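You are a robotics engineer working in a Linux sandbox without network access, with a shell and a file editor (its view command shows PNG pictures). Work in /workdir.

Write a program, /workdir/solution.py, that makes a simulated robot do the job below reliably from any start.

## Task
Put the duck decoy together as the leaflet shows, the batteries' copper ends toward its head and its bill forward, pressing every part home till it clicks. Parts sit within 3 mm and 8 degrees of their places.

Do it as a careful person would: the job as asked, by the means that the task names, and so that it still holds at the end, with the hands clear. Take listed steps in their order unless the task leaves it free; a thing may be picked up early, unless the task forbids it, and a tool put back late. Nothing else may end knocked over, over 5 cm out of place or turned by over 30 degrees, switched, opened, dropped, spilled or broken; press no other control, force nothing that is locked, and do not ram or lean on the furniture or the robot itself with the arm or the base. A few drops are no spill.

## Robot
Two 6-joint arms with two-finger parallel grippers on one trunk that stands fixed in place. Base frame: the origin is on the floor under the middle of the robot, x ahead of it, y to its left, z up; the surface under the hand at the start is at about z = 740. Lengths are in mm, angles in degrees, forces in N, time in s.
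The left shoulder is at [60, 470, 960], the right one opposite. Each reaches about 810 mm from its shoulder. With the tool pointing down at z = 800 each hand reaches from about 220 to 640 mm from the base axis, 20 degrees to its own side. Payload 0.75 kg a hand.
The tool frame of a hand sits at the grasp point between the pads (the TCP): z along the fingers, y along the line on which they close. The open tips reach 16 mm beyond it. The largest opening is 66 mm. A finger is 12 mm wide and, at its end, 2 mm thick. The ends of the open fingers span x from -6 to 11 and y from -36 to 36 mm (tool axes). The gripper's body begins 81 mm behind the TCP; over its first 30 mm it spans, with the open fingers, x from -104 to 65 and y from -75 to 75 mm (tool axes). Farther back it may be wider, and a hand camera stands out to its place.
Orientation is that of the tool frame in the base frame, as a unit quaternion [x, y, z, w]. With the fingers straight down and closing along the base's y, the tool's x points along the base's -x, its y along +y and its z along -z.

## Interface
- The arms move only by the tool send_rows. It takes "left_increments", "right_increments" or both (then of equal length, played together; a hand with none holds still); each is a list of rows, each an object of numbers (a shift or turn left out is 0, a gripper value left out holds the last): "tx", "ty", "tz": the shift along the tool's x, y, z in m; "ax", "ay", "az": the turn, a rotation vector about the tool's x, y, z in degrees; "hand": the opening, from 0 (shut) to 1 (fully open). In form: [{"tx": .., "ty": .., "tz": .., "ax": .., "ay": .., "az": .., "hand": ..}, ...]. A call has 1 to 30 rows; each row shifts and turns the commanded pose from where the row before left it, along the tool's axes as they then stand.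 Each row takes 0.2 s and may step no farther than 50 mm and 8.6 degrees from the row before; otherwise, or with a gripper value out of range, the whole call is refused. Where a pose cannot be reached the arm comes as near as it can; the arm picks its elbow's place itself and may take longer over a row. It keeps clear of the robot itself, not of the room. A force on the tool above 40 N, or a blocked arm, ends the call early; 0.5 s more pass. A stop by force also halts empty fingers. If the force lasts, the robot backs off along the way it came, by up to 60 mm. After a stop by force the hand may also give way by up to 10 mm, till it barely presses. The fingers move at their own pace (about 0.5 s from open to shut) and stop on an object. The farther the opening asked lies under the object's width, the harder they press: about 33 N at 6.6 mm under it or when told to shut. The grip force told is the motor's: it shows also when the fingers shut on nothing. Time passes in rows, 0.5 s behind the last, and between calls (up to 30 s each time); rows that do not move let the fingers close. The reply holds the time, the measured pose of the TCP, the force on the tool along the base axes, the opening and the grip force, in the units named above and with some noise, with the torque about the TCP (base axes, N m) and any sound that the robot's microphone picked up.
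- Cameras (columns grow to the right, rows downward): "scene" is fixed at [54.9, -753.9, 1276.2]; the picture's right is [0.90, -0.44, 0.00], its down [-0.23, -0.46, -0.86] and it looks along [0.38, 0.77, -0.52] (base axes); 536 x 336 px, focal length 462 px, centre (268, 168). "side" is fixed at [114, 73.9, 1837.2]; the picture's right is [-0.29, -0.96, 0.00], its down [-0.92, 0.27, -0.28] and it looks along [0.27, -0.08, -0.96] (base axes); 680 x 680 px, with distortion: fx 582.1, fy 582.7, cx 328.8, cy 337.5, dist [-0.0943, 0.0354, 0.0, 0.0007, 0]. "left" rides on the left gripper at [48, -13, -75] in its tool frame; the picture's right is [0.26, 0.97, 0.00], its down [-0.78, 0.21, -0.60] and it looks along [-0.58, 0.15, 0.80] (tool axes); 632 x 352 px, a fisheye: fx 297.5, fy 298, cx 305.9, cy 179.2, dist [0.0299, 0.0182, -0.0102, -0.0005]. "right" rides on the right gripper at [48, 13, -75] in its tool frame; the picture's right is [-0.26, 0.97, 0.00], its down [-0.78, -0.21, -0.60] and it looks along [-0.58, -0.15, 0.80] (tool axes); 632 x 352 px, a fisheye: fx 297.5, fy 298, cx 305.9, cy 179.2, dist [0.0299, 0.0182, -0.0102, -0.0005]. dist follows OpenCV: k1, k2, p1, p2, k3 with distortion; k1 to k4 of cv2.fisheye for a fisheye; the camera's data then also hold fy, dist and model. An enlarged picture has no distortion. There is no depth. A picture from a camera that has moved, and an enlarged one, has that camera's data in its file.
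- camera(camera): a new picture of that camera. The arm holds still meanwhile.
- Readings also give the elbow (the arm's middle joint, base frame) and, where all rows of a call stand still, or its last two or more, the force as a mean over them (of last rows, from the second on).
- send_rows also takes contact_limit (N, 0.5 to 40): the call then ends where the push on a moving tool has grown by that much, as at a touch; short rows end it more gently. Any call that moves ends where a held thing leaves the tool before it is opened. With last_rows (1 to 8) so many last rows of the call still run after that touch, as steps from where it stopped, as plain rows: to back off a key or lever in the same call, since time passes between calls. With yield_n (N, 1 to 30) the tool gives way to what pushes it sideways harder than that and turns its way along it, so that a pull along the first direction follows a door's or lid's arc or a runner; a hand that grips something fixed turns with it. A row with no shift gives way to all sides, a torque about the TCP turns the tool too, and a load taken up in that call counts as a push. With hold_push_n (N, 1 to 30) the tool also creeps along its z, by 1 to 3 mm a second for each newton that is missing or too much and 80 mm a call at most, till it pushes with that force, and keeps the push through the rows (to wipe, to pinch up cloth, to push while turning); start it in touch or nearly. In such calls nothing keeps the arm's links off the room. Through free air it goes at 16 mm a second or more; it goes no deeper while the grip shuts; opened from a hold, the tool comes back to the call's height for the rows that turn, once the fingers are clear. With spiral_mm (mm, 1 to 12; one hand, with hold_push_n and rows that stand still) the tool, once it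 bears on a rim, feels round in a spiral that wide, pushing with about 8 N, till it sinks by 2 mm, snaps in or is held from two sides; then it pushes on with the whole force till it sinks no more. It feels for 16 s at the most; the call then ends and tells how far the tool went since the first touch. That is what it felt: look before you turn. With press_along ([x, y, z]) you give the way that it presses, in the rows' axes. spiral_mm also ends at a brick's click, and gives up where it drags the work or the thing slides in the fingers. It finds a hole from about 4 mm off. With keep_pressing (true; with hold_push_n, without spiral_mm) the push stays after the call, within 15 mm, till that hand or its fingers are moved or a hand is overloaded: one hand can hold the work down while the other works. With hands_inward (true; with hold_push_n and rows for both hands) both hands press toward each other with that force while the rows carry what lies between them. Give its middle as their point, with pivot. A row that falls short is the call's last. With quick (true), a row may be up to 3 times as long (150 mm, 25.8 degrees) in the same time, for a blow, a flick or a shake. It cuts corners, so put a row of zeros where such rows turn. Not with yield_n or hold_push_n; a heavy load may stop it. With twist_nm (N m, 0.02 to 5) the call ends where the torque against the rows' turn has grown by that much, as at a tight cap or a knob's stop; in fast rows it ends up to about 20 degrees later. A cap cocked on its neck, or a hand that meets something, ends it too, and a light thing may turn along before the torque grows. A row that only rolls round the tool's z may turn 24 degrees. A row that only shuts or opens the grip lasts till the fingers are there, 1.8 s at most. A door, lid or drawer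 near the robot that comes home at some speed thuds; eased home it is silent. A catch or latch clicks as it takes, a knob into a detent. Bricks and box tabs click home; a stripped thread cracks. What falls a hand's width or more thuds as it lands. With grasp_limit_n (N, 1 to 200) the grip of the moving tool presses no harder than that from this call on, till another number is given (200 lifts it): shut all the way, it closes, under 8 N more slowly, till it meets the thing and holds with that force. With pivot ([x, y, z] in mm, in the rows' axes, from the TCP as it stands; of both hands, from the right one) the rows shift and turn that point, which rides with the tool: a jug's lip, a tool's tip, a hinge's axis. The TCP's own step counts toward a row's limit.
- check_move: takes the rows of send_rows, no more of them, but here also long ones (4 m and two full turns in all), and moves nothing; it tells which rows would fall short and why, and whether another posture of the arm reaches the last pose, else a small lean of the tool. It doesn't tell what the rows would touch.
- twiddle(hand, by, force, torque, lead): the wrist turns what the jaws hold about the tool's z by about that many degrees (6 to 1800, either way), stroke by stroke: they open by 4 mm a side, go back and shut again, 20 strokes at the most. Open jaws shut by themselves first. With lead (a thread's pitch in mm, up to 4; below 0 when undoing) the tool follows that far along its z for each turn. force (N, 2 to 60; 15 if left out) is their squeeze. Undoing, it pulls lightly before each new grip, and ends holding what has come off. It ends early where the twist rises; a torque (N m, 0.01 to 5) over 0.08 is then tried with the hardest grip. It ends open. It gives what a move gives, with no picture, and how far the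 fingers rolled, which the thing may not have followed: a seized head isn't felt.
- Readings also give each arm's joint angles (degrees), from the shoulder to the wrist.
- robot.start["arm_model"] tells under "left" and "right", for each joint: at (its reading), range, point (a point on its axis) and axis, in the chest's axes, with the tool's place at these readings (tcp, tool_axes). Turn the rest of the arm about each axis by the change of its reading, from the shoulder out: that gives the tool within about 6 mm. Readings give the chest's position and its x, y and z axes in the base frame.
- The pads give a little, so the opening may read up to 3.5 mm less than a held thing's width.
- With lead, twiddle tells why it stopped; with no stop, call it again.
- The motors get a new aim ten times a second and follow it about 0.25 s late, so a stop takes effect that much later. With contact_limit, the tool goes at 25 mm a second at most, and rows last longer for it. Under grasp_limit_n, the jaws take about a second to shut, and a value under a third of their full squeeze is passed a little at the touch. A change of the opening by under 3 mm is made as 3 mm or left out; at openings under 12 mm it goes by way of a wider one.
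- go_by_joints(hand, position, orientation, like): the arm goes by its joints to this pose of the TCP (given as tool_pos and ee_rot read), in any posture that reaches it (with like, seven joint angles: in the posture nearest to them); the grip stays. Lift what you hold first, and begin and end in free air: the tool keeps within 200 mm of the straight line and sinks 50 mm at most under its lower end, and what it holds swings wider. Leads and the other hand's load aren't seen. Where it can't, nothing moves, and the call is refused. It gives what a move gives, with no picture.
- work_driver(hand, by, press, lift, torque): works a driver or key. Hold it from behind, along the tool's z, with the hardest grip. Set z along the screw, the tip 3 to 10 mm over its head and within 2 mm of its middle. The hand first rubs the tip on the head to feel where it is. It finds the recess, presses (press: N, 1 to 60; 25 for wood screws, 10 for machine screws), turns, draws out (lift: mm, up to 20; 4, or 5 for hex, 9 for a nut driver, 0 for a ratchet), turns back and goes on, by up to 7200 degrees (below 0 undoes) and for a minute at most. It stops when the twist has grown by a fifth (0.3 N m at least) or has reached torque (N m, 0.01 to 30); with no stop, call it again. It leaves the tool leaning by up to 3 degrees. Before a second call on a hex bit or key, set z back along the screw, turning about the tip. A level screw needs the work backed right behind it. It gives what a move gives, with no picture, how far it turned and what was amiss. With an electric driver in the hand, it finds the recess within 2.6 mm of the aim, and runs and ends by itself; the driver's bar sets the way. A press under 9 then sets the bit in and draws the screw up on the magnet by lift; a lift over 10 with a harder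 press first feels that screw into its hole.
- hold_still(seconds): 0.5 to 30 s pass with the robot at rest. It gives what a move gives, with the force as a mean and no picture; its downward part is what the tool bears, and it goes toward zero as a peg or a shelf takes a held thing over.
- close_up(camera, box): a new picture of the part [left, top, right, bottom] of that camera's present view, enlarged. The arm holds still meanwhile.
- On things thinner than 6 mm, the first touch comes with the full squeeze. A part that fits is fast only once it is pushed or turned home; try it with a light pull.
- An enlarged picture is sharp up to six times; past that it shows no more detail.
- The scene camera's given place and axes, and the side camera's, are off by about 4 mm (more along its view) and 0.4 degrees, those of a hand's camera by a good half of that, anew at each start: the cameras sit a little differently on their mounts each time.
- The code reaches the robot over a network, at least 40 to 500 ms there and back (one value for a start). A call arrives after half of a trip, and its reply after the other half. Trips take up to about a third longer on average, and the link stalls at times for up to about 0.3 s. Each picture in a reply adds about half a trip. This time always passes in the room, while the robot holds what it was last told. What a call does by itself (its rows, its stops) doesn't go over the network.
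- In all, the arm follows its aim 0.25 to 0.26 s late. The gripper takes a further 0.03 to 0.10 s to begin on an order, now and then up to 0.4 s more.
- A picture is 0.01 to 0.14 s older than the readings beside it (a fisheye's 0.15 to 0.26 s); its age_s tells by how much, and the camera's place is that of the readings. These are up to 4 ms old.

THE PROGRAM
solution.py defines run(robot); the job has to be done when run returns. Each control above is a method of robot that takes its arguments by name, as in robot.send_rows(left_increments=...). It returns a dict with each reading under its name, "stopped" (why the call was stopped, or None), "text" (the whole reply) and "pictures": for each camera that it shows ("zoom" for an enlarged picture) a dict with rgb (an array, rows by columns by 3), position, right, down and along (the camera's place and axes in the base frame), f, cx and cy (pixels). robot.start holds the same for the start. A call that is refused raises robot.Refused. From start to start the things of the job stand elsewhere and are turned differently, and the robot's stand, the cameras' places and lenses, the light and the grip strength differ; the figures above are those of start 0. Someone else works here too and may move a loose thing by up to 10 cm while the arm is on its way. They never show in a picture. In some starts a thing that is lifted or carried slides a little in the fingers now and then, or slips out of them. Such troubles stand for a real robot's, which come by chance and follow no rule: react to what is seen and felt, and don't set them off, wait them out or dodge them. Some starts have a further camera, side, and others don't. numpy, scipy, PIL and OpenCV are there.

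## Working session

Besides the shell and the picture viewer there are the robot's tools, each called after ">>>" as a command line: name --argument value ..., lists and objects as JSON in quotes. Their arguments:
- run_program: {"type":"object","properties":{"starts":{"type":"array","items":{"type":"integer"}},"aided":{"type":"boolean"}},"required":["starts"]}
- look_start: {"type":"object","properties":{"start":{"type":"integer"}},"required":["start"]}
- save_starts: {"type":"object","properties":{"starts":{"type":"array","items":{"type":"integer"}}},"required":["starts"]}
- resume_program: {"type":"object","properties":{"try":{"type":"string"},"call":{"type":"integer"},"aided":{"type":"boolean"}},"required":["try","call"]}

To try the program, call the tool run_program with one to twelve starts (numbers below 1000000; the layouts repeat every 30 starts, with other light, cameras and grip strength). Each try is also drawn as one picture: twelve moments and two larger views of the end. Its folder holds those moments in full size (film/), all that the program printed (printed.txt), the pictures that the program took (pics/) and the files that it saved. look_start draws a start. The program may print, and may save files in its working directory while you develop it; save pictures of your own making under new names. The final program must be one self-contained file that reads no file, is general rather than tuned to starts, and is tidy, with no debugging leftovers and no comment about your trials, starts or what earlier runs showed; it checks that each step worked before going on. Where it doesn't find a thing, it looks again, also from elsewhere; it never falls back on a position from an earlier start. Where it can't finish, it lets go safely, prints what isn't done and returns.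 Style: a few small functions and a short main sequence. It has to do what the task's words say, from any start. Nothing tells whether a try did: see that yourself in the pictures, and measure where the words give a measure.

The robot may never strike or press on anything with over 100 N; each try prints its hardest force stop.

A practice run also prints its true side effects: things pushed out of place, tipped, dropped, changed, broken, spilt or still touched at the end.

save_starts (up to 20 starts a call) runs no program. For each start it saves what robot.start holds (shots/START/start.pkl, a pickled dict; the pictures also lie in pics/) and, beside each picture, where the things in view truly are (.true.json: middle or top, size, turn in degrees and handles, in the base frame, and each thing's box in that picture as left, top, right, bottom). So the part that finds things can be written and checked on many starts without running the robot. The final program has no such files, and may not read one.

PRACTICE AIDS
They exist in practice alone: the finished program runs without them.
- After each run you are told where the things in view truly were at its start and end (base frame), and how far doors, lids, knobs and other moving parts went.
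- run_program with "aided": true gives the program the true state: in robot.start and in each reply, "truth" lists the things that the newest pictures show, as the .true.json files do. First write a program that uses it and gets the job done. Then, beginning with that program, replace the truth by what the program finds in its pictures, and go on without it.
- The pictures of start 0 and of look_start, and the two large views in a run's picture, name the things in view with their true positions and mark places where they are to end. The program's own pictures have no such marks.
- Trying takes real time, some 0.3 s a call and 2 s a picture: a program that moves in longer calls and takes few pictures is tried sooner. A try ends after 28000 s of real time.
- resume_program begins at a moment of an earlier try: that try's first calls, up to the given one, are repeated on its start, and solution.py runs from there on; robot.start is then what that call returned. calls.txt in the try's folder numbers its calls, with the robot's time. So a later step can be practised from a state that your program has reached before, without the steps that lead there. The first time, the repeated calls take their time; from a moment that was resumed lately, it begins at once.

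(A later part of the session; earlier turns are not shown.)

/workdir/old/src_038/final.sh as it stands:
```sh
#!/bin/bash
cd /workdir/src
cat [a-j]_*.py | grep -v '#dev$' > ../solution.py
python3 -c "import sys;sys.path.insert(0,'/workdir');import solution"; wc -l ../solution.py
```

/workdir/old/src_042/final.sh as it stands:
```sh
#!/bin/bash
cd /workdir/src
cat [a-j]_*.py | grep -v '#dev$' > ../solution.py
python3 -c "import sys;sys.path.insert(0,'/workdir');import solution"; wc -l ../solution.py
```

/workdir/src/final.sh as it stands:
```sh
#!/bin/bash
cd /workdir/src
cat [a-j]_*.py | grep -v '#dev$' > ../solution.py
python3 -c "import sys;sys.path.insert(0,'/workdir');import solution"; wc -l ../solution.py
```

>>> run_program --starts '[110,111,112,113,114,115,116,117]'

```text
start 110: the program ran to its end; ended at 1208 s after 594 calls; force stops 0; side effects: none; picture: runs/045_start110/film.png
truly, at the start (base frame, mm): decoy battery middle [604.0, -201.0, 755.0], turned -170.0 degrees; decoy battery middle [418.0, -139.0, 753.0], turned -29.0 degrees; remote receiver middle [536.0, 409.0, 747.0], turned -88.0 degrees; battery hatch middle [473.0, 239.0, 752.0], turned -157.0 degrees; duck head middle [554.0, -308.0, 759.0], turned -163.0 degrees; decoy wing middle [316.0, 340.0, 759.0], turned 0.0 degrees; decoy wing middle [316.0, -150.0, 759.0], turned 180.0 degrees; brown fuse middle [323.0, -515.0, 762.0], turned 0.0 degrees; yellow fuse middle [363.0, -515.0, 762.0], turned 0.0 degrees; fuse block lid middle [550.0, -720.0, 767.0], turned -90.0 degrees; green fuse middle [403.0, -515.0, 762.0], turned 0.0 degrees; orange fuse middle [443.0, -515.0, 762.0], turned 0.0 degrees; red fuse middle [483.0, -515.0, 762.0], turned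 0.0 degrees; white fuse middle [523.0, -515.0, 762.0], turned 0.0 degrees; blue fuse middle [563.0, -515.0, 762.0], turned 0.0 degrees
truly, at the end (base frame, mm): decoy battery middle [463.0, 95.0, 849.0], turned 0.0 degrees; decoy battery middle [411.0, 95.0, 849.0], turned 0.0 degrees; remote receiver middle [366.0, 95.0, 844.0], turned 1.0 degrees; battery hatch middle [423.0, 95.0, 873.0], turned 0.0 degrees; duck head middle [556.0, 95.0, 891.0], turned 0.0 degrees; decoy wing middle [460.0, 277.0, 824.0], turned 0.0 degrees; decoy wing middle [460.0, -87.0, 824.0], turned 0.0 degrees; brown fuse middle [323.0, -515.0, 762.0], turned 0.0 degrees; yellow fuse middle [363.0, -515.0, 762.0], turned 0.0 degrees; green fuse middle [403.0, -515.0, 762.0], turned 0.0 degrees; orange fuse middle [443.0, -515.0, 762.0], turned 0.0 degrees; red fuse middle [483.0, -515.0, 762.0], turned 0.0 degrees; scrap tray middle [423.0, 733.0, 755.0], turned -90.0 degrees; white fuse middle [523.0, -515.0, 762.0], turned 0.0 degrees; fuse block lid middle [550.0, -720.0, 767.0], turned -90.0 degrees; blue fuse middle [563.0, -515.0, 762.0], turned 0.0 degrees
[]

start 111: the program ran to its end; ended at 1355 s after 620 calls; force stops 0; side effects: none; picture: runs/045_start111/film.png
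truly, at the start (base frame, mm): decoy battery middle [517.0, 140.0, 753.0], turned 3.0 degrees; decoy battery middle [541.0, 8.0, 753.0], turned -156.0 degrees; remote receiver middle [532.0, 369.0, 747.0], turned 93.0 degrees; battery hatch middle [549.0, 631.0, 752.0], turned 110.0 degrees; duck head middle [518.0, -150.0, 759.0], turned -135.0 degrees; decoy wing middle [366.0, 490.0, 759.0], turned 0.0 degrees; decoy wing middle [366.0, 0.0, 759.0], turned -180.0 degrees; brown fuse middle [373.0, -365.0, 762.0], turned 0.0 degrees; yellow fuse middle [413.0, -365.0, 762.0], turned 0.0 degrees; green fuse middle [453.0, -365.0, 762.0], turned 0.0 degrees; orange fuse middle [493.0, -365.0, 762.0], turned 0.0 degrees; red fuse middle [533.0, -365.0, 762.0], turned 0.0 degrees
truly, at the end (base frame, mm): decoy battery middle [461.0, 245.0, 849.0], turned -1.0 degrees; decoy battery middle [513.0, 245.0, 849.0], turned -1.0 degrees; remote receiver middle [416.0, 245.0, 844.0], turned 1.0 degrees; battery hatch middle [473.0, 245.0, 873.0], turned 0.0 degrees; duck head middle [606.0, 246.0, 891.0], turned 0.0 degrees; decoy wing middle [510.0, 427.0, 824.0], turned 0.0 degrees; decoy wing middle [510.0, 63.0, 824.0], turned 0.0 degrees; brown fuse middle [373.0, -365.0, 762.0], turned 0.0 degrees; yellow fuse middle [413.0, -365.0, 762.0], turned 0.0 degrees; green fuse middle [453.0, -365.0, 762.0], turned 0.0 degrees
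[]

start 112: the program ran to its end; ended at 1385 s after 614 calls; force stops 1, the hardest at 40 N; side effects: none; picture: runs/045_start112/film.png
truly, at the start (base frame, mm): decoy battery middle [670.0, -449.0, 753.0], turned -77.0 degrees; decoy battery middle [455.0, -165.0, 753.0], turned 174.0 degrees; remote receiver middle [584.0, 237.0, 747.0], turned -170.0 degrees; battery hatch middle [510.0, 80.0, 752.0], turned 153.0 degrees; duck head middle [500.0, -405.0, 759.0], turned -179.0 degrees; decoy wing middle [366.0, 190.0, 759.0], turned 0.0 degrees; decoy wing middle [366.0, -300.0, 759.0], turned 180.0 degrees
truly, at the end (base frame, mm): decoy battery middle [513.0, -55.0, 849.0], turned 0.0 degrees; decoy battery middle [461.0, -55.0, 849.0], turned 0.0 degrees; remote receiver middle [416.0, -55.0, 844.0], turned 180.0 degrees; battery hatch middle [473.0, -55.0, 873.0], turned -180.0 degrees; duck head middle [603.0, -56.0, 893.0], turned -1.0 degrees; decoy wing middle [510.0, 127.0, 824.0], turned 0.0 degrees; decoy wing middle [510.0, -237.0, 824.0], turned 0.0 degrees; brown fuse middle [373.0, -665.0, 762.0], turned 0.0 degrees; yellow fuse middle [413.0, -665.0, 762.0], turned 0.0 degrees; green fuse middle [453.0, -665.0, 762.0], turned 0.0 degrees; orange fuse middle [493.0, -665.0, 762.0], turned 0.0 degrees; scrap tray middle [473.0, 583.0, 755.0], turned -90.0 degrees; red fuse middle [533.0, -665.0, 762.0], turned 0.0 degrees
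[]

start 113: the program ran to its end; ended at 1411 s after 576 calls; force stops 0; side effects: none; picture: runs/045_start113/film.png
truly, at the start (base frame, mm): decoy battery middle [432.0, -103.0, 753.0], turned 114.0 degrees; decoy battery middle [721.0, -198.0, 753.0], turned -153.0 degrees; remote receiver middle [500.0, 302.0, 747.0], turned 27.0 degrees; battery hatch middle [690.0, 477.0, 752.0], turned -103.0 degrees; duck head middle [444.0, -269.0, 759.0], turned -21.0 degrees; decoy wing middle [316.0, 340.0, 759.0], turned 0.0 degrees; decoy wing middle [316.0, -150.0, 759.0], turned 180.0 degrees; duck decoy leaflet middle [699.0, 114.0, 873.0], turned -86.0 degrees; yellow fuse middle [363.0, -515.0, 762.0], turned 0.0 degrees; brown fuse middle [323.0, -515.0, 762.0], turned 0.0 degrees; green fuse middle [403.0, -515.0, 762.0], turned 0.0 degrees; orange fuse middle [443.0, -515.0, 762.0], turned 0.0 degrees; red fuse middle [483.0, -515.0, 762.0], turned 0.0 degrees
truly, at the end (base frame, mm): decoy battery middle [463.0, 95.0, 849.0], turned -1.0 degrees; decoy battery middle [411.0, 95.0, 849.0], turned 0.0 degrees; remote receiver middle [366.0, 95.0, 844.0], turned 0.0 degrees; battery hatch middle [423.0, 95.0, 873.0], turned -180.0 degrees; duck head middle [554.0, 96.0, 892.0], turned -1.0 degrees; decoy wing middle [460.0, 277.0, 824.0], turned 0.0 degrees; decoy wing middle [460.0, -87.0, 824.0], turned 0.0 degrees; brown fuse middle [323.0, -515.0, 762.0], turned 0.0 degrees; yellow fuse middle [363.0, -515.0, 762.0], turned 0.0 degrees; green fuse middle [403.0, -515.0, 762.0], turned 0.0 degrees; orange fuse middle [443.0, -515.0, 762.0], turned 0.0 degrees; scrap tray middle [423.0, 733.0, 755.0], turned -90.0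 degrees; red fuse middle [483.0, -515.0, 762.0], turned 0.0 degrees; white fuse middle [523.0, -515.0, 762.0], turned 0.0 degrees; fuse block lid middle [550.0, -720.0, 767.0], turned -90.0 degrees
[]

start 114: the program ran to its end; ended at 1066 s after 527 calls; force stops 0; side effects: none; picture: runs/045_start114/film.png
truly, at the start (base frame, mm): decoy battery middle [612.0, -112.0, 753.0], turned -60.0 degrees; decoy battery middle [478.0, -223.0, 753.0], turned 47.0 degrees; remote receiver middle [394.0, 397.0, 747.0], turned -91.0 degrees; battery hatch middle [490.0, 283.0, 752.0], turned -155.0 degrees; duck head middle [684.0, -238.0, 759.0], turned -177.0 degrees; decoy wing middle [316.0, 340.0, 759.0], turned 0.0 degrees; decoy wing middle [316.0, -150.0, 759.0], turned -180.0 degrees; brown fuse middle [323.0, -515.0, 762.0], turned 0.0 degrees; yellow fuse middle [363.0, -515.0, 762.0], turned 0.0 degrees; green fuse middle [403.0, -515.0, 762.0], turned 0.0 degrees; fuse block lid middle [550.0, -720.0, 767.0], turned -90.0 degrees; orange fuse middle [443.0, -515.0, 762.0], turned 0.0 degrees; red fuse middle [483.0, -515.0, 762.0], turned 0.0 degrees; white fuse middle [523.0, -515.0, 762.0], turned 0.0 degrees; blue fuse middle [563.0, -515.0, 762.0], turned 0.0 degrees; duck decoy leaflet middle [727.0, 95.0, 873.0], turned -90.0 degrees
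truly, at the end (base frame, mm): decoy battery middle [411.0, 95.0, 849.0], turned 0.0 degrees; decoy battery middle [463.0, 95.0, 849.0], turned 0.0 degrees; remote receiver middle [366.0, 95.0, 844.0], turned -1.0 degrees; battery hatch middle [423.0, 95.0, 873.0], turned 0.0 degrees; duck head middle [554.0, 96.0, 892.0], turned -1.0 degrees; decoy wing middle [460.0, 277.0, 824.0], turned 0.0 degrees; decoy wing middle [460.0, -87.0, 824.0], turned 0.0 degrees; brown fuse middle [323.0, -515.0, 762.0], turned 0.0 degrees; yellow fuse middle [363.0, -515.0, 762.0], turned 0.0 degrees; green fuse middle [403.0, -515.0, 762.0], turned 0.0 degrees; orange fuse middle [443.0, -515.0, 762.0], turned 0.0 degrees; scrap tray middle [423.0, 733.0, 755.0], turned -90.0 degrees; red fuse middle [483.0, -515.0, 762.0], turned 0.0 degrees; white fuse middle [523.0, -515.0, 762.0], turned 0.0 degrees; fuse block lid middle [550.0, -720.0, 767.0], turned -90.0 degrees; blue fuse middle [563.0, -515.0, 762.0], turned 0.0 degrees
[]

start 115: the program ran to its end; ended at 1286 s after 575 calls; force stops 0; side effects: none; picture: runs/045_start115/film.png
truly, at the start (base frame, mm): decoy battery middle [578.0, -368.0, 753.0], turned 77.0 degrees; decoy battery middle [429.0, -329.0, 753.0], turned 165.0 degrees; remote receiver middle [679.0, 262.0, 747.0], turned 139.0 degrees; battery hatch middle [397.0, 160.0, 752.0], turned -106.0 degrees; duck head middle [389.0, -183.0, 759.0], turned 45.0 degrees; decoy wing middle [266.0, 240.0, 759.0], turned 0.0 degrees; decoy wing middle [266.0, -250.0, 759.0], turned 180.0 degrees
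truly, at the end (base frame, mm): decoy battery middle [361.0, -5.0, 849.0], turned 0.0 degrees; decoy battery middle [413.0, -5.0, 849.0], turned 1.0 degrees; remote receiver middle [316.0, -5.0, 844.0], turned -1.0 degrees; battery hatch middle [373.0, -5.0, 873.0], turned 180.0 degrees; duck head middle [505.0, -6.0, 892.0], turned 1.0 degrees; decoy wing middle [410.0, 177.0, 824.0], turned 0.0 degrees; decoy wing middle [410.0, -187.0, 824.0], turned 0.0 degrees; brown fuse middle [273.0, -615.0, 762.0], turned 0.0 degrees; yellow fuse middle [313.0, -615.0, 762.0], turned 0.0 degrees; green fuse middle [353.0, -615.0, 762.0], turned 0.0 degrees; orange fuse middle [393.0, -615.0, 762.0], turned 0.0 degrees; red fuse middle [433.0, -615.0, 762.0], turned 0.0 degrees; scrap tray middle [373.0, 633.0, 755.0], turned -90.0 degrees; white fuse middle [473.0, -615.0, 762.0], turned 0.0 degrees; blue fuse middle [513.0, -615.0, 762.0], turned 0.0 degrees; fuse block lid middle [500.0, -820.0, 767.0], turned -90.0 degrees
[]

start 116: the program ran to its end; ended at 1009 s after 492 calls; force stops 0; side effects: none; picture: runs/045_start116/film.png
truly, at the start (base frame, mm): decoy battery middle [446.0, -203.0, 753.0], turned -1.0 degrees; decoy battery middle [366.0, -176.0, 753.0], turned 126.0 degrees; remote receiver middle [519.0, 359.0, 747.0], turned 126.0 degrees; battery hatch middle [426.0, 342.0, 752.0], turned 78.0 degrees; duck head middle [407.0, -6.0, 759.0], turned -88.0 degrees; decoy wing middle [266.0, 390.0, 759.0], turned 0.0 degrees; decoy wing middle [266.0, -100.0, 759.0], turned -180.0 degrees; duck decoy leaflet middle [665.0, 128.0, 873.0], turned -90.0 degrees
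truly, at the end (base frame, mm): decoy battery middle [413.0, 145.0, 849.0], turned 0.0 degrees; decoy battery middle [361.0, 145.0, 849.0], turned 0.0 degrees; remote receiver middle [316.0, 145.0, 844.0], turned 0.0 degrees; battery hatch middle [373.0, 145.0, 873.0], turned 0.0 degrees; duck head middle [506.0, 145.0, 891.0], turned 0.0 degrees; decoy wing middle [410.0, 327.0, 824.0], turned 0.0 degrees; decoy wing middle [410.0, -37.0, 824.0], turned 0.0 degrees; brown fuse middle [273.0, -465.0, 762.0], turned 0.0 degrees; yellow fuse middle [313.0, -465.0, 762.0], turned 0.0 degrees; green fuse middle [353.0, -465.0, 762.0], turned 0.0 degrees; orange fuse middle [393.0, -465.0, 762.0], turned 0.0 degrees; red fuse middle [433.0, -465.0, 762.0], turned 0.0 degrees; scrap tray middle [373.0, 783.0, 755.0], turned -90.0 degrees; fuse block lid middle [500.0, -670.0, 767.0], turned -90.0 degrees; white fuse middle [473.0, -465.0, 762.0], turned 0.0 degrees; blue fuse middle [513.0, -465.0, 762.0], turned 0.0 degrees
[]

start 117: the program ran to its end; ended at 1023 s after 501 calls; force stops 0; side effects: none; picture: runs/045_start117/film.png
truly, at the start (base frame, mm): decoy battery middle [380.0, -97.0, 753.0], turned 99.0 degrees; decoy battery middle [357.0, -323.0, 753.0], turned -51.0 degrees; remote receiver middle [507.0, 291.0, 747.0], turned 2.0 degrees; battery hatch middle [441.0, 181.0, 752.0], turned 145.0 degrees; duck head middle [410.0, -200.0, 759.0], turned 21.0 degrees; decoy wing middle [266.0, 290.0, 759.0], turned 0.0 degrees; decoy wing middle [266.0, -200.0, 759.0], turned 180.0 degrees; duck decoy leaflet middle [669.0, 24.0, 873.0], turned -90.0 degrees
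truly, at the end (base frame, mm): decoy battery middle [413.0, 45.0, 849.0], turned 0.0 degrees; decoy battery middle [361.0, 45.0, 849.0], turned 0.0 degrees; remote receiver middle [316.0, 45.0, 844.0], turned -180.0 degrees; battery hatch middle [373.0, 45.0, 873.0], turned 0.0 degrees; duck head middle [504.0, 46.0, 892.0], turned 1.0 degrees; decoy wing middle [410.0, 227.0, 824.0], turned 0.0 degrees; decoy wing middle [410.0, -137.0, 824.0], turned 0.0 degrees; brown fuse middle [273.0, -565.0, 762.0], turned 0.0 degrees; yellow fuse middle [313.0, -565.0, 762.0], turned 0.0 degrees; green fuse middle [353.0, -565.0, 762.0], turned 0.0 degrees; orange fuse middle [393.0, -565.0, 762.0], turned 0.0 degrees; scrap tray middle [373.0, 683.0, 755.0], turned -90.0 degrees; red fuse middle [433.0, -565.0, 762.0], turned 0.0 degrees; white fuse middle [473.0, -565.0, 762.0], turned 0.0 degrees; blue fuse middle [513.0, -565.0, 762.0], turned 0.0 degrees; fuse block lid middle [500.0, -770.0, 767.0], turned -90.0 degrees
[]
```

```bash
cd /workdir; python3 w/sm.py 045 | sed 's/snap>[0-9]*//g; s/| calls.*//' | cut -c1-560; cp -r src old/src_045; cd src; ./final.sh; sed -n '1,80p' ../solution.py; grep -nE "print|dev|try [0-9]|start [0-9]" ../solution.py
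```

```text
045_start110  | s0:86 TR26 HL26 I   | s1:140 TR26 HL26 I   | s2:194 TL26 HR25 HL26 I   | s3:268 TL47 I f f poke   | s4:319 TR35 HL41 I poke   | s5:394 TL15 I f   | s6:435 TR15 HL4 HR15 I f [510 wing caught on its way in] I [526 wing has slid in fingers] HL4 HR15 I f   
045_start111  | s0:121 TR26 HL26 I   | s1:178 TL50 HR26 HL26 I [240 battery caught on its way in] I [252 battery caught on its way in] I   | s2:277 TL26 HR25 HL26 I   | s3:353 TL47 [363 left arm : held thing left tool; comma] V370 TL12 [384 left arm : held thing left tool; comma] V391 TL47 I   | s4:428 TR35 HL41 I f poke   | s5:503 TL15 I f   | s6:544 TL15 [549 wing is not as it was seen before] TL15 HR4 HL15 I  f  
045_start112  | s0:100 TR26 I  pop None 132 poke   | s1:150 TR26 I   | s2:184 TL25 HR26 I f poke   | s3:252 TL47 I f [280 hatch caught on its way in] I   | s4:303 TR15 HL35 I f poke [385 head has not clicked] TR41 I HL35 HR41 I poke   | s5:494 TL15 I  f  | s6:533 TR15 HL4 HR15 I  f  
045_start113  | s0:109 TR50 HL26 I [152 battery has slid in fingers] HR50 HL26 I   | s1:215 TR26 HL26 I   | s2:273 TL26 HR25 HL26 I   | s3:341 TL47 [353 left arm : held thing left tool; comma] V360 TL47 I f   | s4:396 TR35 HL41 I poke   | s5:466 TL15 I f   | s6:502 TR15 HL4 HR15 I  f  
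045_start114  | s0:81 TR50 HL26 I   | s1:136 TR50 HL26 I   | s2:196 TL26 HR25 HL26 I   | s3:271 TL47 I thud stop285 [286 left arm : held thing left tool; comma] V293 TL12 I f poke   | s4:343 TR15 HL35 I poke   | s5:412 TL15 I f   | s6:445 TR15 HL4 HR15 I f   
045_start115  | s0:110 TR26 I   | s1:147 TR26 [152 battery is not where it should be] V156 TR26 I   | s2:190 TL26 HR25 HL26 HR25 HL26 I   | s3:307 TL47 I f   | s4:338 TR35 HL41 HR35 HL41 I poke   | s5:450 TL15 I f f f   | s6:493 TR15 HL4 HR15 I f  f  
045_start116  | s0:93 TR50 HL26 I  pop None 141 poke   | s1:156 TR50 HL26 I   | s2:211 TL26 HR25 HL26 I f   | s3:280 TL47 I   | s4:312 TR35 HL41 I f poke   | s5:382 TL15 I f   | s6:422 TL15 HR4 HL15 I  f  
045_start117  | s0:87 TR50 HL26 I  pop None 135 poke   | s1:149 TR26 I   | s2:184 TL25 HR26 I poke   | s3:250 TL47 I poke   | s4:294 TR35 [309 right arm : held thing left tool; comm] V316 TR35 HL41 I poke   | s5:387 TL15 I f   | s6:421 TR15 HL4 HR15 I f  f  
1627 ../solution.py
"""Assembles the duck decoy: batteries, receiver, hatch, head and wings, in the leaflet's order.

Things are found by fitting the edges of their shapes to the hand cameras' pictures. The duck, which is screwed down,
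shows each arm's errors. A planner picks grasps, and changes of hand, that bring a part to its seat the right way
round; a part counts as fitted once it has been heard to click. After any trouble it is looked at and planned anew.

Lengths are in mm and angles in degrees. A pose is a 4 x 4 matrix, in the base frame unless it says otherwise.
"""
import re
from collections import namedtuple
from contextlib import suppress
from functools import lru_cache
from itertools import product
from operator import attrgetter

import cv2
import numpy as np
from scipy.linalg import eigvalsh
from scipy.ndimage import gaussian_filter, gaussian_filter1d
from scipy.optimize import least_squares
from scipy.sparse.csgraph import csgraph_from_dense, dijkstra
from scipy.spatial import ConvexHull
from scipy.spatial.transform import Rotation


class Trouble(Exception):
    """A step did not work, and may be tried again."""


class GiveUp(Exception):
    """The job cannot go on."""


# ---------------------------------------------------------------- poses

UP = np.array([0, 0, 1.])


def pose(R=np.eye(3), p=(0, 0, 0)):
    T = np.eye(4)
    T[:3, :3], T[:3, 3] = R, p
    return T


def shift(x=0., y=0., z=0.):
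    return pose(p=(x, y, z))


def turn(x=0., y=0., z=0.):
    return pose(cv2.Rodrigues(np.radians([x, y, z], dtype=float))[0])


def inv(T):
    return pose(T[:3, :3].T, -T[:3, :3].T @ T[:3, 3])


def carry(T, points):
    return np.asarray(points, float) @ T[:3, :3].T + T[:3, 3]


def unit(v):
    return v / np.maximum(np.linalg.norm(v, axis=-1, keepdims=True), 1e-9)


def nudge(T, d):
    """T shifted by d[:3] and turned about its own origin by d[3:], both along the outer axes."""
    return pose(turn(*d[3:])[:3, :3] @ T[:3, :3], T[:3, 3] + d[:3])


def gap(A, B):
    """The nudge that takes B to A."""
    return np.r_[A[:3, 3] - B[:3, 3], np.degrees(Rotation.from_matrix(A[:3, :3] @ B[:3, :3].T).as_rotvec())]


def apart(A, B):
    """Distance and angle between two poses."""
    return np.linalg.norm(gap(A, B).reshape(2, 3), axis=1)


# ---------------------------------------------------------------- shapes
1586:            print(trouble)
1624:        print(reason)
1627:    print("Not fitted: " + ", ".join(missing) if missing else "The decoy is put together.")
```

```bash
cd /workdir; ls; wc -l solution.py; ls runs | tail -5; python -c "import ast;ast.parse(open('solution.py').read())"; md5sum solution.py
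```

```text
old
pics
runs
shots
solution.py
src
start0
w
1627 solution.py
045_start113
045_start114
045_start115
045_start116
045_start117
cb81d84c80d2f9d64e36953dddffc146  solution.py
```

```bash
cd /workdir; sed -n 1,420p solution.py
```

```text
"""Assembles the duck decoy: batteries, receiver, hatch, head and wings, in the leaflet's order.

Things are found by fitting the edges of their shapes to the hand cameras' pictures. The duck, which is screwed down,
shows each arm's errors. A planner picks grasps, and changes of hand, that bring a part to its seat the right way
round; a part counts as fitted once it has been heard to click. After any trouble it is looked at and planned anew.

Lengths are in mm and angles in degrees. A pose is a 4 x 4 matrix, in the base frame unless it says otherwise.
"""
import re
from collections import namedtuple
from contextlib import suppress
from functools import lru_cache
from itertools import product
from operator import attrgetter

import cv2
import numpy as np
from scipy.linalg import eigvalsh
from scipy.ndimage import gaussian_filter, gaussian_filter1d
from scipy.optimize import least_squares
from scipy.sparse.csgraph import csgraph_from_dense, dijkstra
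from scipy.spatial import ConvexHull
from scipy.spatial.transform import Rotation


class Trouble(Exception):
    """A step did not work, and may be tried again."""


class GiveUp(Exception):
    """The job cannot go on."""


# ---------------------------------------------------------------- poses

UP = np.array([0, 0, 1.])


def pose(R=np.eye(3), p=(0, 0, 0)):
    T = np.eye(4)
    T[:3, :3], T[:3, 3] = R, p
    return T


def shift(x=0., y=0., z=0.):
    return pose(p=(x, y, z))


def turn(x=0., y=0., z=0.):
    return pose(cv2.Rodrigues(np.radians([x, y, z], dtype=float))[0])


def inv(T):
    return pose(T[:3, :3].T, -T[:3, :3].T @ T[:3, 3])


def carry(T, points):
    return np.asarray(points, float) @ T[:3, :3].T + T[:3, 3]


def unit(v):
    return v / np.maximum(np.linalg.norm(v, axis=-1, keepdims=True), 1e-9)


def nudge(T, d):
    """T shifted by d[:3] and turned about its own origin by d[3:], both along the outer axes."""
    return pose(turn(*d[3:])[:3, :3] @ T[:3, :3], T[:3, 3] + d[:3])


def gap(A, B):
    """The nudge that takes B to A."""
    return np.r_[A[:3, 3] - B[:3, 3], np.degrees(Rotation.from_matrix(A[:3, :3] @ B[:3, :3].T).as_rotvec())]


def apart(A, B):
    """Distance and angle between two poses."""
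    return np.linalg.norm(gap(A, B).reshape(2, 3), axis=1)


# ---------------------------------------------------------------- shapes

def box(x, y, z):
    return np.array(list(product(x, y, z)), float)


def rect(x, y, z):
    return box(x, y, [z])[[0, 2, 3, 1]]


def ring(axis, centre, a, b=None, n=28):
    """A circle or ellipse round the axis 0, 1 or 2."""
    t = np.linspace(0, 2 * np.pi, n, endpoint=False)
    return np.roll(np.c_[a * np.cos(t), (b or a) * np.sin(t), 0 * t], axis + 1, axis=1) + centre


def rod(axis, centre, ends, radius):
    return np.vstack([ring(axis, centre + np.eye(3)[axis] * end, radius) for end in ends])


class Solid:
    """A convex body. With a tint, its outline is looked for in pictures."""

    def __init__(self, points, tint=None):
        hull = ConvexHull(points)
        self.points, self.faces, self.tint = hull.points[hull.vertices], hull.points[hull.simplices], tint
        self.planes = np.unique(hull.equations.round(4), axis=0)
        self.low, self.high = hull.min_bound, hull.max_bound

    def hides(self, eye, points, slack):
        a = self.planes[:, :3] @ eye + self.planes[:, 3] + slack
        b = (points - eye) @ self.planes[:, :3].T
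        t = -a / np.where(np.abs(b) < 1e-9, 1e-9, b)
        return np.where(b < 0, t, 0).max(1) < np.minimum(np.where(b >= 0, t, 1).min(1), 1)

    def distance(self, points, limit):
        near = points[np.all((points > self.low - limit) & (points < self.high + limit), axis=1)]
        return (near @ self.planes[:, :3].T + self.planes[:, 3]).max(1).min(initial=limit)


class Shape:
    """Convex solids and, for the cameras, closed lines (points, tint) on them."""

    def __init__(self, solids, lines=()):
        self.solids, self.lines = solids, list(lines)
        self.points = np.vstack([s.points for s in solids])
        self.middle = (self.points.min(0) + self.points.max(0)) / 2
        self.radius = np.linalg.norm(self.points - self.middle, axis=1).max()

    @lru_cache(None)
    def skin(self, spacing=9.):
        """Points all over the surface."""
        found = []
        for face in np.vstack([s.faces for s in self.solids]):
            n = int(np.linalg.norm(face - np.roll(face, 1, 0), axis=1).max() / spacing * 1.5) + 1
            found.append(np.array([(i, j, n - i - j) for i in range(n + 1) for j in range(n + 1 - i)]) @ face / n)
        found = np.vstack(found)
        found = found[np.argsort(-np.linalg.norm(found - self.middle, axis=1))]
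        return found[np.unique(np.floor(found / spacing), axis=0, return_index=True)[1]]

    def distance(self, T, points, limit):
        """How near the points come to the shape at pose T, up to limit; below 0 is inside."""
        points = carry(inv(T), points)
        points = points[np.linalg.norm(points - self.middle, axis=1) < self.radius + limit]
        return min(s.distance(points, limit) for s in self.solids) if len(points) else limit

    def hides(self, T, eye, points, slack=.3):
        eye, points = carry(inv(T), eye), carry(inv(T), points)
        return np.any([s.hides(eye, points, slack) for s in self.solids], axis=0)

    def edges(self, view, T, spacing=5.):
        """Visible edge points (shape's frame), with their outward normals in the picture and their tints."""
        lines, found = list(self.lines), []
        for s in self.solids:
            if s.tint:
                outline = cv2.convexHull(np.float32(view.pixels(carry(T, s.points))), returnPoints=False)
                lines.append((s.points[outline[:, 0]], s.tint))
        for P, tint in lines:
            P = np.vstack([P, P[:1]])
            u = view.pixels(carry(T, P))
            step = np.diff(u, axis=0)
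            sense = np.sign(np.sum(u[:-1, 0] * step[:, 1] - u[:-1, 1] * step[:, 0]))
            run = np.r_[0, np.cumsum(np.minimum(np.linalg.norm(step, axis=1), 900))]
            at = np.arange(spacing / 2, run[-1], spacing)
            k = np.searchsorted(run, at) - 1
            X = P[k] + (P[k + 1] - P[k]) * ((at - run[k]) / (run[k + 1] - run[k]))[:, None]
            found.append(np.c_[X, unit(step[k])[:, ::-1] * [sense, -sense], np.tile(tint, (len(k), 1))])
        found = np.vstack(found)
        found = found[view.shows(carry(T, found[:, :3]))]
        found = found[~self.hides(T, view.eye, carry(T, found[:, :3]))]
        return found[:, :3], found[:, 3:5], found[:, 5:]


# ---------------------------------------------------------------- seeing

NEAR, WIDE = (12, 8, 4, 3), (16, 12, 8, 4, 3)  # how many pixels off an edge is looked for, round by round


def camera_pose(picture):
    u, _, v = np.linalg.svd(np.c_[picture["right"], picture["down"], picture["along"]])
    return pose(u @ v, picture["position"])


class View:
    """An enlarged picture of a hand's camera, with the things that may cover others in it."""

    def __init__(self, picture, arm, covers=()):
        self.arm, self.read, self.covers = arm, arm.read, list(covers)
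        self.f, self.centre = picture["f"], np.array([picture["cx"], picture["cy"]]) - .5
        self.image, self.fingers = np.sqrt(np.float32(picture["rgb"]) + 10), finger_shape(round(arm.width))
        self.place()

    def place(self, correction=np.eye(4)):
        """Sets where the picture was taken from."""
        self.tool, self.camera = correction @ self.arm.sight_line(self.read, self.arm.error)
        self.eye, self.inward = self.camera[:3, 3], inv(self.camera)

    def pixels(self, points):
        X = carry(self.inward, points)
        return X[..., :2] / np.maximum(X[..., 2:], 5) * self.f + self.centre

    def rays(self, pixels):
        xy = (np.asarray(pixels) - self.centre) / self.f
        return unit(np.concatenate([xy, np.ones_like(xy[..., :1])], axis=-1)) @ self.camera[:3, :3].T

    def shows(self, points):
        """Which points are in the picture, and not covered."""
        u = self.pixels(points)
        seen = np.all((u > 3) & (u < np.array(self.image.shape[1::-1]) - 4), axis=1)
        for shape, T in self.covers + [(self.fingers, self.tool)]:
            seen[seen] = ~shape.hides(T, self.eye, points[seen], -1.)
        return seen & (carry(self.inward, points)[:, 2] > 15)

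    def colours(self, points):
        """The logarithms of red, green and blue at a grid of points."""
        return np.log(cv2.remap(self.image, np.float32(self.pixels(points)), None, cv2.INTER_LINEAR) + 1)

    def crossings(self, u, normal, tint, reach):
        """Places and strengths of the colour steps met within reach pixels along each normal."""
        t = np.arange(-reach - 4, reach + 5)[:, None]
        strips = [np.float32(u[:, None] + s * normal[:, None, ::-1] * [1, -1] + t * normal[:, None])
                  for s in (-1.5, 0, 1.5)]
        colour = np.mean([cv2.remap(self.image, m, None, cv2.INTER_LINEAR, None, cv2.BORDER_REPLICATE)
                          for m in strips], axis=0)
        fall = -gaussian_filter1d(colour, 1., axis=1, order=1)[:, 3:-3]
        any_change = 1 - np.linalg.norm(tint, axis=1, keepdims=True)
        fall = (fall * tint[:, None]).sum(2) + np.linalg.norm(fall, axis=2) * any_change
        a, b, c = fall[:, :-2], fall[:, 1:-1], fall[:, 2:]
        peak = (b > a) & (b >= c) & (b > .06)
        at = np.arange(-reach, reach + 1) + np.where(peak, .5 * (a - c) / np.minimum(a - 2 * b + c, -1e-6), 0)
        return at, np.where(peak, b / (np.abs(b) + .25), 0)


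class Match(namedtuple("Match", "pose share least count", defaults=(0., 0., 0))):
    """A fitted pose, the share of its edge points that show (least: in the worst direction), and their number."""
    score = property(lambda self: (self.share - .5) * self.count)


def fit(shape, views, guess, spread, reaches=(16, 8, 4, 3), axes=np.eye(3)):
    """Draws the shape's edges onto those in the views.

    spread says how far the guess may be off, in mm along and degrees about the axes.
    """
    T, scaled = guess, np.kron(np.eye(2), axes) / spread
    prior = scaled @ scaled.T
    for reach in reaches:
        rows = []
        for view in views:
            X, normal, tint = shape.edges(view, T)
            if len(X):
                u = view.pixels(carry(T, X))
                slope = [((view.pixels(carry(nudge(T, d), X)) - u) * normal).sum(1) * 100 for d in np.eye(6) / 100]
                grain = np.maximum(1, view.f / np.linalg.norm(carry(T, X) - view.eye, axis=1) / 4)[:, None]
                at, strength = view.crossings(u, normal, tint, 2 * reach + 2)
                rows.append((np.transpose(slope) / grain, at / grain, strength, normal))
        if not rows:
            return Match(guess)
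        J, at, strength, normal = (np.vstack(column) for column in zip(*rows))
        step, each = np.zeros(6), np.arange(len(J))
        for blur in np.geomspace(reach * .7, max(.9, reach * .2), 6):
            likely = strength * np.exp(-.5 * ((at - (J @ step)[:, None]) / blur) ** 2)
            weight, aim = likely.max(1) / max(blur, 1.5) ** 2, at[each, likely.argmax(1)]
            step = np.linalg.solve(J.T @ (J * weight[:, None]) + prior, J.T @ (weight * aim) - prior @ gap(T, guess))
        T = nudge(T, step)
    met = likely.max(1) > .15
    shares = eigvalsh(normal[met].T @ normal[met], normal.T @ normal + np.eye(2))
    return Match(T, met.mean(), shares[0], len(J))


def best_fit(shape, views, guesses, *how):
    return max((fit(shape, views, T, *how) for T in guesses), key=lambda m: m.score, default=Match(None))


def search(shape, view, guesses, radius, keep=3, level=False):
    """Slides each guess over the picture by up to radius mm; gives the poses that match best.

    They are swung about the camera, or with level shifted at their height.
    """
    if not guesses:
        return []
    scale = view.f / np.linalg.norm(carry(guesses[len(guesses) // 2], shape.middle) - view.eye)
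    coarse = int(np.clip(shape.radius * scale / 12, 2, 6))
    blur, n, found = max(1., coarse * .35), int(radius * scale / coarse) + 1, []
    smooth = cv2.GaussianBlur(view.image, (0, 0), blur)
    gx, gy = (cv2.Sobel(smooth, -1, *d, scale=blur / 8) for d in ((1, 0), (0, 1)))
    energy = np.sum(gx * gx + gy * gy, axis=2) + .03

    @lru_cache(None)
    def response(sector, tint):
        fall = -cv2.addWeighted(gx, np.cos(sector * np.pi / 8), gy, np.sin(sector * np.pi / 8), 0)
        along = np.linalg.norm(fall, axis=2)
        along = np.clip(3 * fall @ np.float32(tint), 0, along) if any(tint) else along
        match = cv2.dilate((along ** 2 / energy) ** 2, np.ones((coarse + 1, coarse + 1)))[::coarse, ::coarse]
        return np.pad(match - match.mean(), n + 1)

    for T in guesses:
        X, normal, tint = shape.edges(view, T, 2. * coarse)
        if len(X) >= 8:
            cells = np.rint(view.pixels(carry(T, X)) / coarse).astype(int) + 1
            sectors = np.rint(np.arctan2(normal[:, 1], normal[:, 0]) * 8 / np.pi).astype(int) % 16
            score = sum(response(s, tuple(t))[y:y + 2 * n + 1, x:x + 2 * n + 1]
                        for (x, y), s, t in zip(cells, sectors, tint)) / len(X)
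            slide = (np.array(np.unravel_index(score.argmax(), score.shape)[::-1]) - n) * coarse
            middle = carry(T, shape.middle)
            was, now = view.rays(view.pixels(middle) + [[0, 0], slide])
            swing = shift(*view.eye) @ turn(*np.degrees(np.cross(was, now))) @ shift(*-view.eye)
            move = shift(*(now / now[2] - was / was[2]) * (middle - view.eye)[2]) if level else swing
            found.append((score.max(), move @ T))
    return [T for _, T in sorted(found, key=lambda f: -f[0])[:keep]]


def better(match, other):
    """The other match if it is clearly better; the farther it is turned, the more clearly."""
    if other.share < .6:
        return match
    margin = max(10, .08 * match.count) * (1 + apart(match.pose, other.pose)[1] / 30)
    return other if other.score > match.score + margin else match


def widen(shape, views, T, match):
    """The match found near T; if that is poor, one that is turned and shifted well away from T may replace it."""
    if match.share > .8:
        return match
    scatter, middle = np.random.default_rng(0).normal(0, [4, 4, 4, 15, 15, 15], (120, 6)), shift(*shape.middle)
    guesses = search(shape, views[0], [nudge(T @ middle, d) @ inv(middle) for d in scatter], 20, 8)
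    other = best_fit(shape, views, guesses, [5, 5, 5, 10, 10, 10], WIDE)
    return better(match, other) if other.share > min(.7, match.share + .15) else match


# ---------------------------------------------------------------- what the things look like

# A tint is the change of colour from outside an edge to inside it; the shorter it is, the more any change counts.
LIGHT, DARK, RED, ANY = (.58, .58, .58), (-.58, -.58, -.58), (.8, -.5, -.3), (0, 0, 0)
COPPER, YELLOW, GREEN, BLUE = (.8, -.2, -.6), (.45, .35, -.8), (-.75, .65, .1), (-.6, -.6, .5)
PAPER, GLOSSY_GREEN, MOSTLY_DARK = (-.6, -.1, .8), (-.45, .39, .06), (-.15, -.15, -.15)
RIM, TABLE = 866, -126  # the height of the bay's rim over the floor, and the table's top in the duck's frame


@lru_cache(None)
def finger_shape(width):
    """The fingers at this opening, in the tool frame."""
    w = width / 2
    finger = np.vstack([rect((-2.8, 7.4), (w, w + 1), 16), rect((-16.7, 15.8), (w + 3, w + 19.4), -25),
                        rect((-26, 28), (w + 3, w + 27), -50), rect((-26, 28), (w + 3, w + 27), -70)])
    return Shape([Solid(finger), Solid(finger * [1, -1, 1])])


@lru_cache(None)
def hand_shape(width):
    """The fingers with their rail, the cameras and the wrist."""
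    return Shape(finger_shape(width).solids + [Solid(box(*sides)) for sides in (
        ((-20, 20), (-75, 75), (-92, -70)), ((52, 65), (-26, 26), (-95, -78)),
        ((-110, -45), (-25, 25), (-130, -84)), ((-38, 25), (-28, 28), (-230, -92)))])


@lru_cache(None)
def hand_points(width):
    """Points on the hand, close together on the fingers' ends."""
    fine, fingers = finger_shape(width).skin(4.), finger_shape(width).skin(7.)
    return np.vstack([fine[fine[:, 2] > -28], fingers[fingers[:, 2] <= -28], hand_shape(width).skin(14.)])


FOREARM = Shape([Solid(rod(2, (0, 0, 0), (-20, 320), 44))])


def duck_shape():
    """The body, from the middle of the bay's rim, x toward the breast."""
    ribs = [(-156, 4, -6, -14), (-120, 32, -5, -45), (-74, 51, -4, -80), (-30, 59, -4, -92), (30, 61, -4, -96),
            (74, 56, -4, -93), (110, 43, -8, -84), (135, 24, -20, -68), (146, 4, -38, -48)]
    hull = np.vstack([ring(0, (x, 0, (top + low) / 2), wide, (top - low) / 2, 12) for x, wide, top, low in ribs])
    x, y = hull[:, 0], hull[:, 1]
    flank = np.vstack([hull[(abs(x) <= 74) & (y > 31)], box((-74, 74), (31, 34), (-80, 0))])
    solids = [Solid(flank), Solid(flank * [1, -1, 1]), Solid(hull[x <= -74]), Solid(hull[x >= 74]),
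              Solid(box((71, 74), (-34, 34), (-35, 0))), Solid(box((-74, -71), (-34, 34), (-35, 0))),
              Solid(box((-74, 74), (-34, 34), (-90, -36))), Solid(rod(2, (107, 0, 0), (-20, .4), 18.2)),
              Solid(box((-62, 92), (-52, 52), (TABLE, TABLE + 6)))]
    for side in (1, -1):
        solids += [Solid(rod(1, (37.2, 0, -41.8), (side * 56, side * 71.8), 9.9), DARK),
                   Solid(rod(1, (37.2, 0, -41.8), (side * 71, side * 88.8), 3.9), ANY)]
    lines = [(rect((-71, 71), (-31, 31), 0), DARK), (ring(2, (107, 0, .4), 11.2), DARK),
             (ring(2, (107, 0, 1.8), 18.3), ANY), (rect((66.3, 70.3), (-9, 9), -7), LIGHT),
             (rect((-41.9, -37.9), (-9, 9), -7), LIGHT), (rect((-66.7, -46.9), (-15.9, 15.9), -23.6), LIGHT),
             (rect((-19, -4.6), (19.8, 22.6), -33.3), LIGHT), (rect((-27.6, 3.9), (-5.7, 5.7), -30), LIGHT),
             (rect((24.3, 55.9), (-5.7, 5.7), -30), LIGHT), (rect((47.8, 62.2), (19.8, 22.6), -33.3), RED),
             (rect((53.6, 56.4), (14, 28.4), -33.3), RED)]
    lines += [(rect((-58, -55.6), (y - .8, y + .8), -33.1), LIGHT) for y in (-7.5, -2.5, 2.5, 7.5)]
    return Shape(solids, lines)


def head_shape():
    """From the middle of the collar's underside, x toward the bill."""
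    ball = np.vstack([ring(0, (np.sin(a), 0, 0), np.cos(a), n=24) for a in np.radians(range(-84, 85, 12))])
    bill = [ring(0, (26, 0, 39.4), 12.3, 11.1), ring(0, (70.8, 0, 28.1), 4.4, 3.9), ring(0, (73.8, 0, 27.6), 2.1)]
    return Shape([Solid(ball * [31.1, 20.6, 22.6] + [6.4, 0, 40.2], GLOSSY_GREEN), Solid(np.vstack(bill), YELLOW),
                  Solid(np.r_[ring(2, (0, 0, 5), 17.5), ring(2, (0, 0, 32), 14.1)], GLOSSY_GREEN),
                  Solid(rod(2, (0, 0, 0), (0, 5), 18.3), LIGHT),
                  Solid(np.r_[rod(2, (0, 0, 0), (-14, 0), 10.9), ring(2, (0, 0, -16), 8.9)], DARK)],
                 [(ring(1, (18, y, 47), 3), DARK) for y in (-18.2, 18.2)])


def hatch_shape():
    """From the middle of the plate's underside."""
    chevron = np.array([(-.8, 28, 3.7), (8.1, 0, 3.7), (-.8, -28, 3.7), (.8, -28, 3.7), (9.7, 0, 3.7), (.8, 28, 3.7)])
    return Shape([Solid(box((-75, 75), (-35, 35), (0, 2.9))), Solid(box((-70, 70), (-30, 30), (-7, 0))),
                  Solid(box((-23.5, 23.5), (-6, 6), (3, 18)))],
                 [(rect((-75, 75), (-35, 35), 3), ANY), (rect((-23.4, 23.4), (-5.7, 5.7), 18.2), ANY),
                  (rect((-70, 70), (-30, 30), -7), ANY), (rect((-68, 68), (-28, 28), -7), DARK)]
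                 + [((chevron + [x, 0, 0]) * [end, 1, 1], DARK) for x in (28, 42, 56) for end in (1, -1)])


def wing_shape():
    """From the hub's mouth, y toward the tip, z out of the brown side."""
    outline = [(8.4, 34), (29.4, 47), (40.4, 73), (41.4, 119), (35.4, 166), (21.4, 199), (7.4, 215), (-.6, 219),
               (-8.6, 217), (-14.6, 211), (-29.6, 184), (-39.6, 145), (-42.6, 95), (-36.6, 58), (-8.6, 34)]
    return Shape([Solid(np.r_[rod(1, (0, 0, 0), (0, 42.4), 7.8), ring(1, (0, 52, 0), 3)], DARK),
                  Solid([(x, y, z) for x, y in outline for z in (-1.7, 1.5)], ANY)],
                 [(rect((-37.3, -8.8), (58.7, 115.7), 1.7), BLUE), (ring(1, (0, 0, 0), 4.35), DARK)])


DUCK, HEAD, HATCH, WING = duck_shape(), head_shape(), hatch_shape(), wing_shape()
BATTERY = Shape([Solid(np.r_[rod(0, (0, 0, 0), (-24.4, 7), 12.9), ring(0, (-25, 0, 0), 12.3)], MOSTLY_DARK),
```

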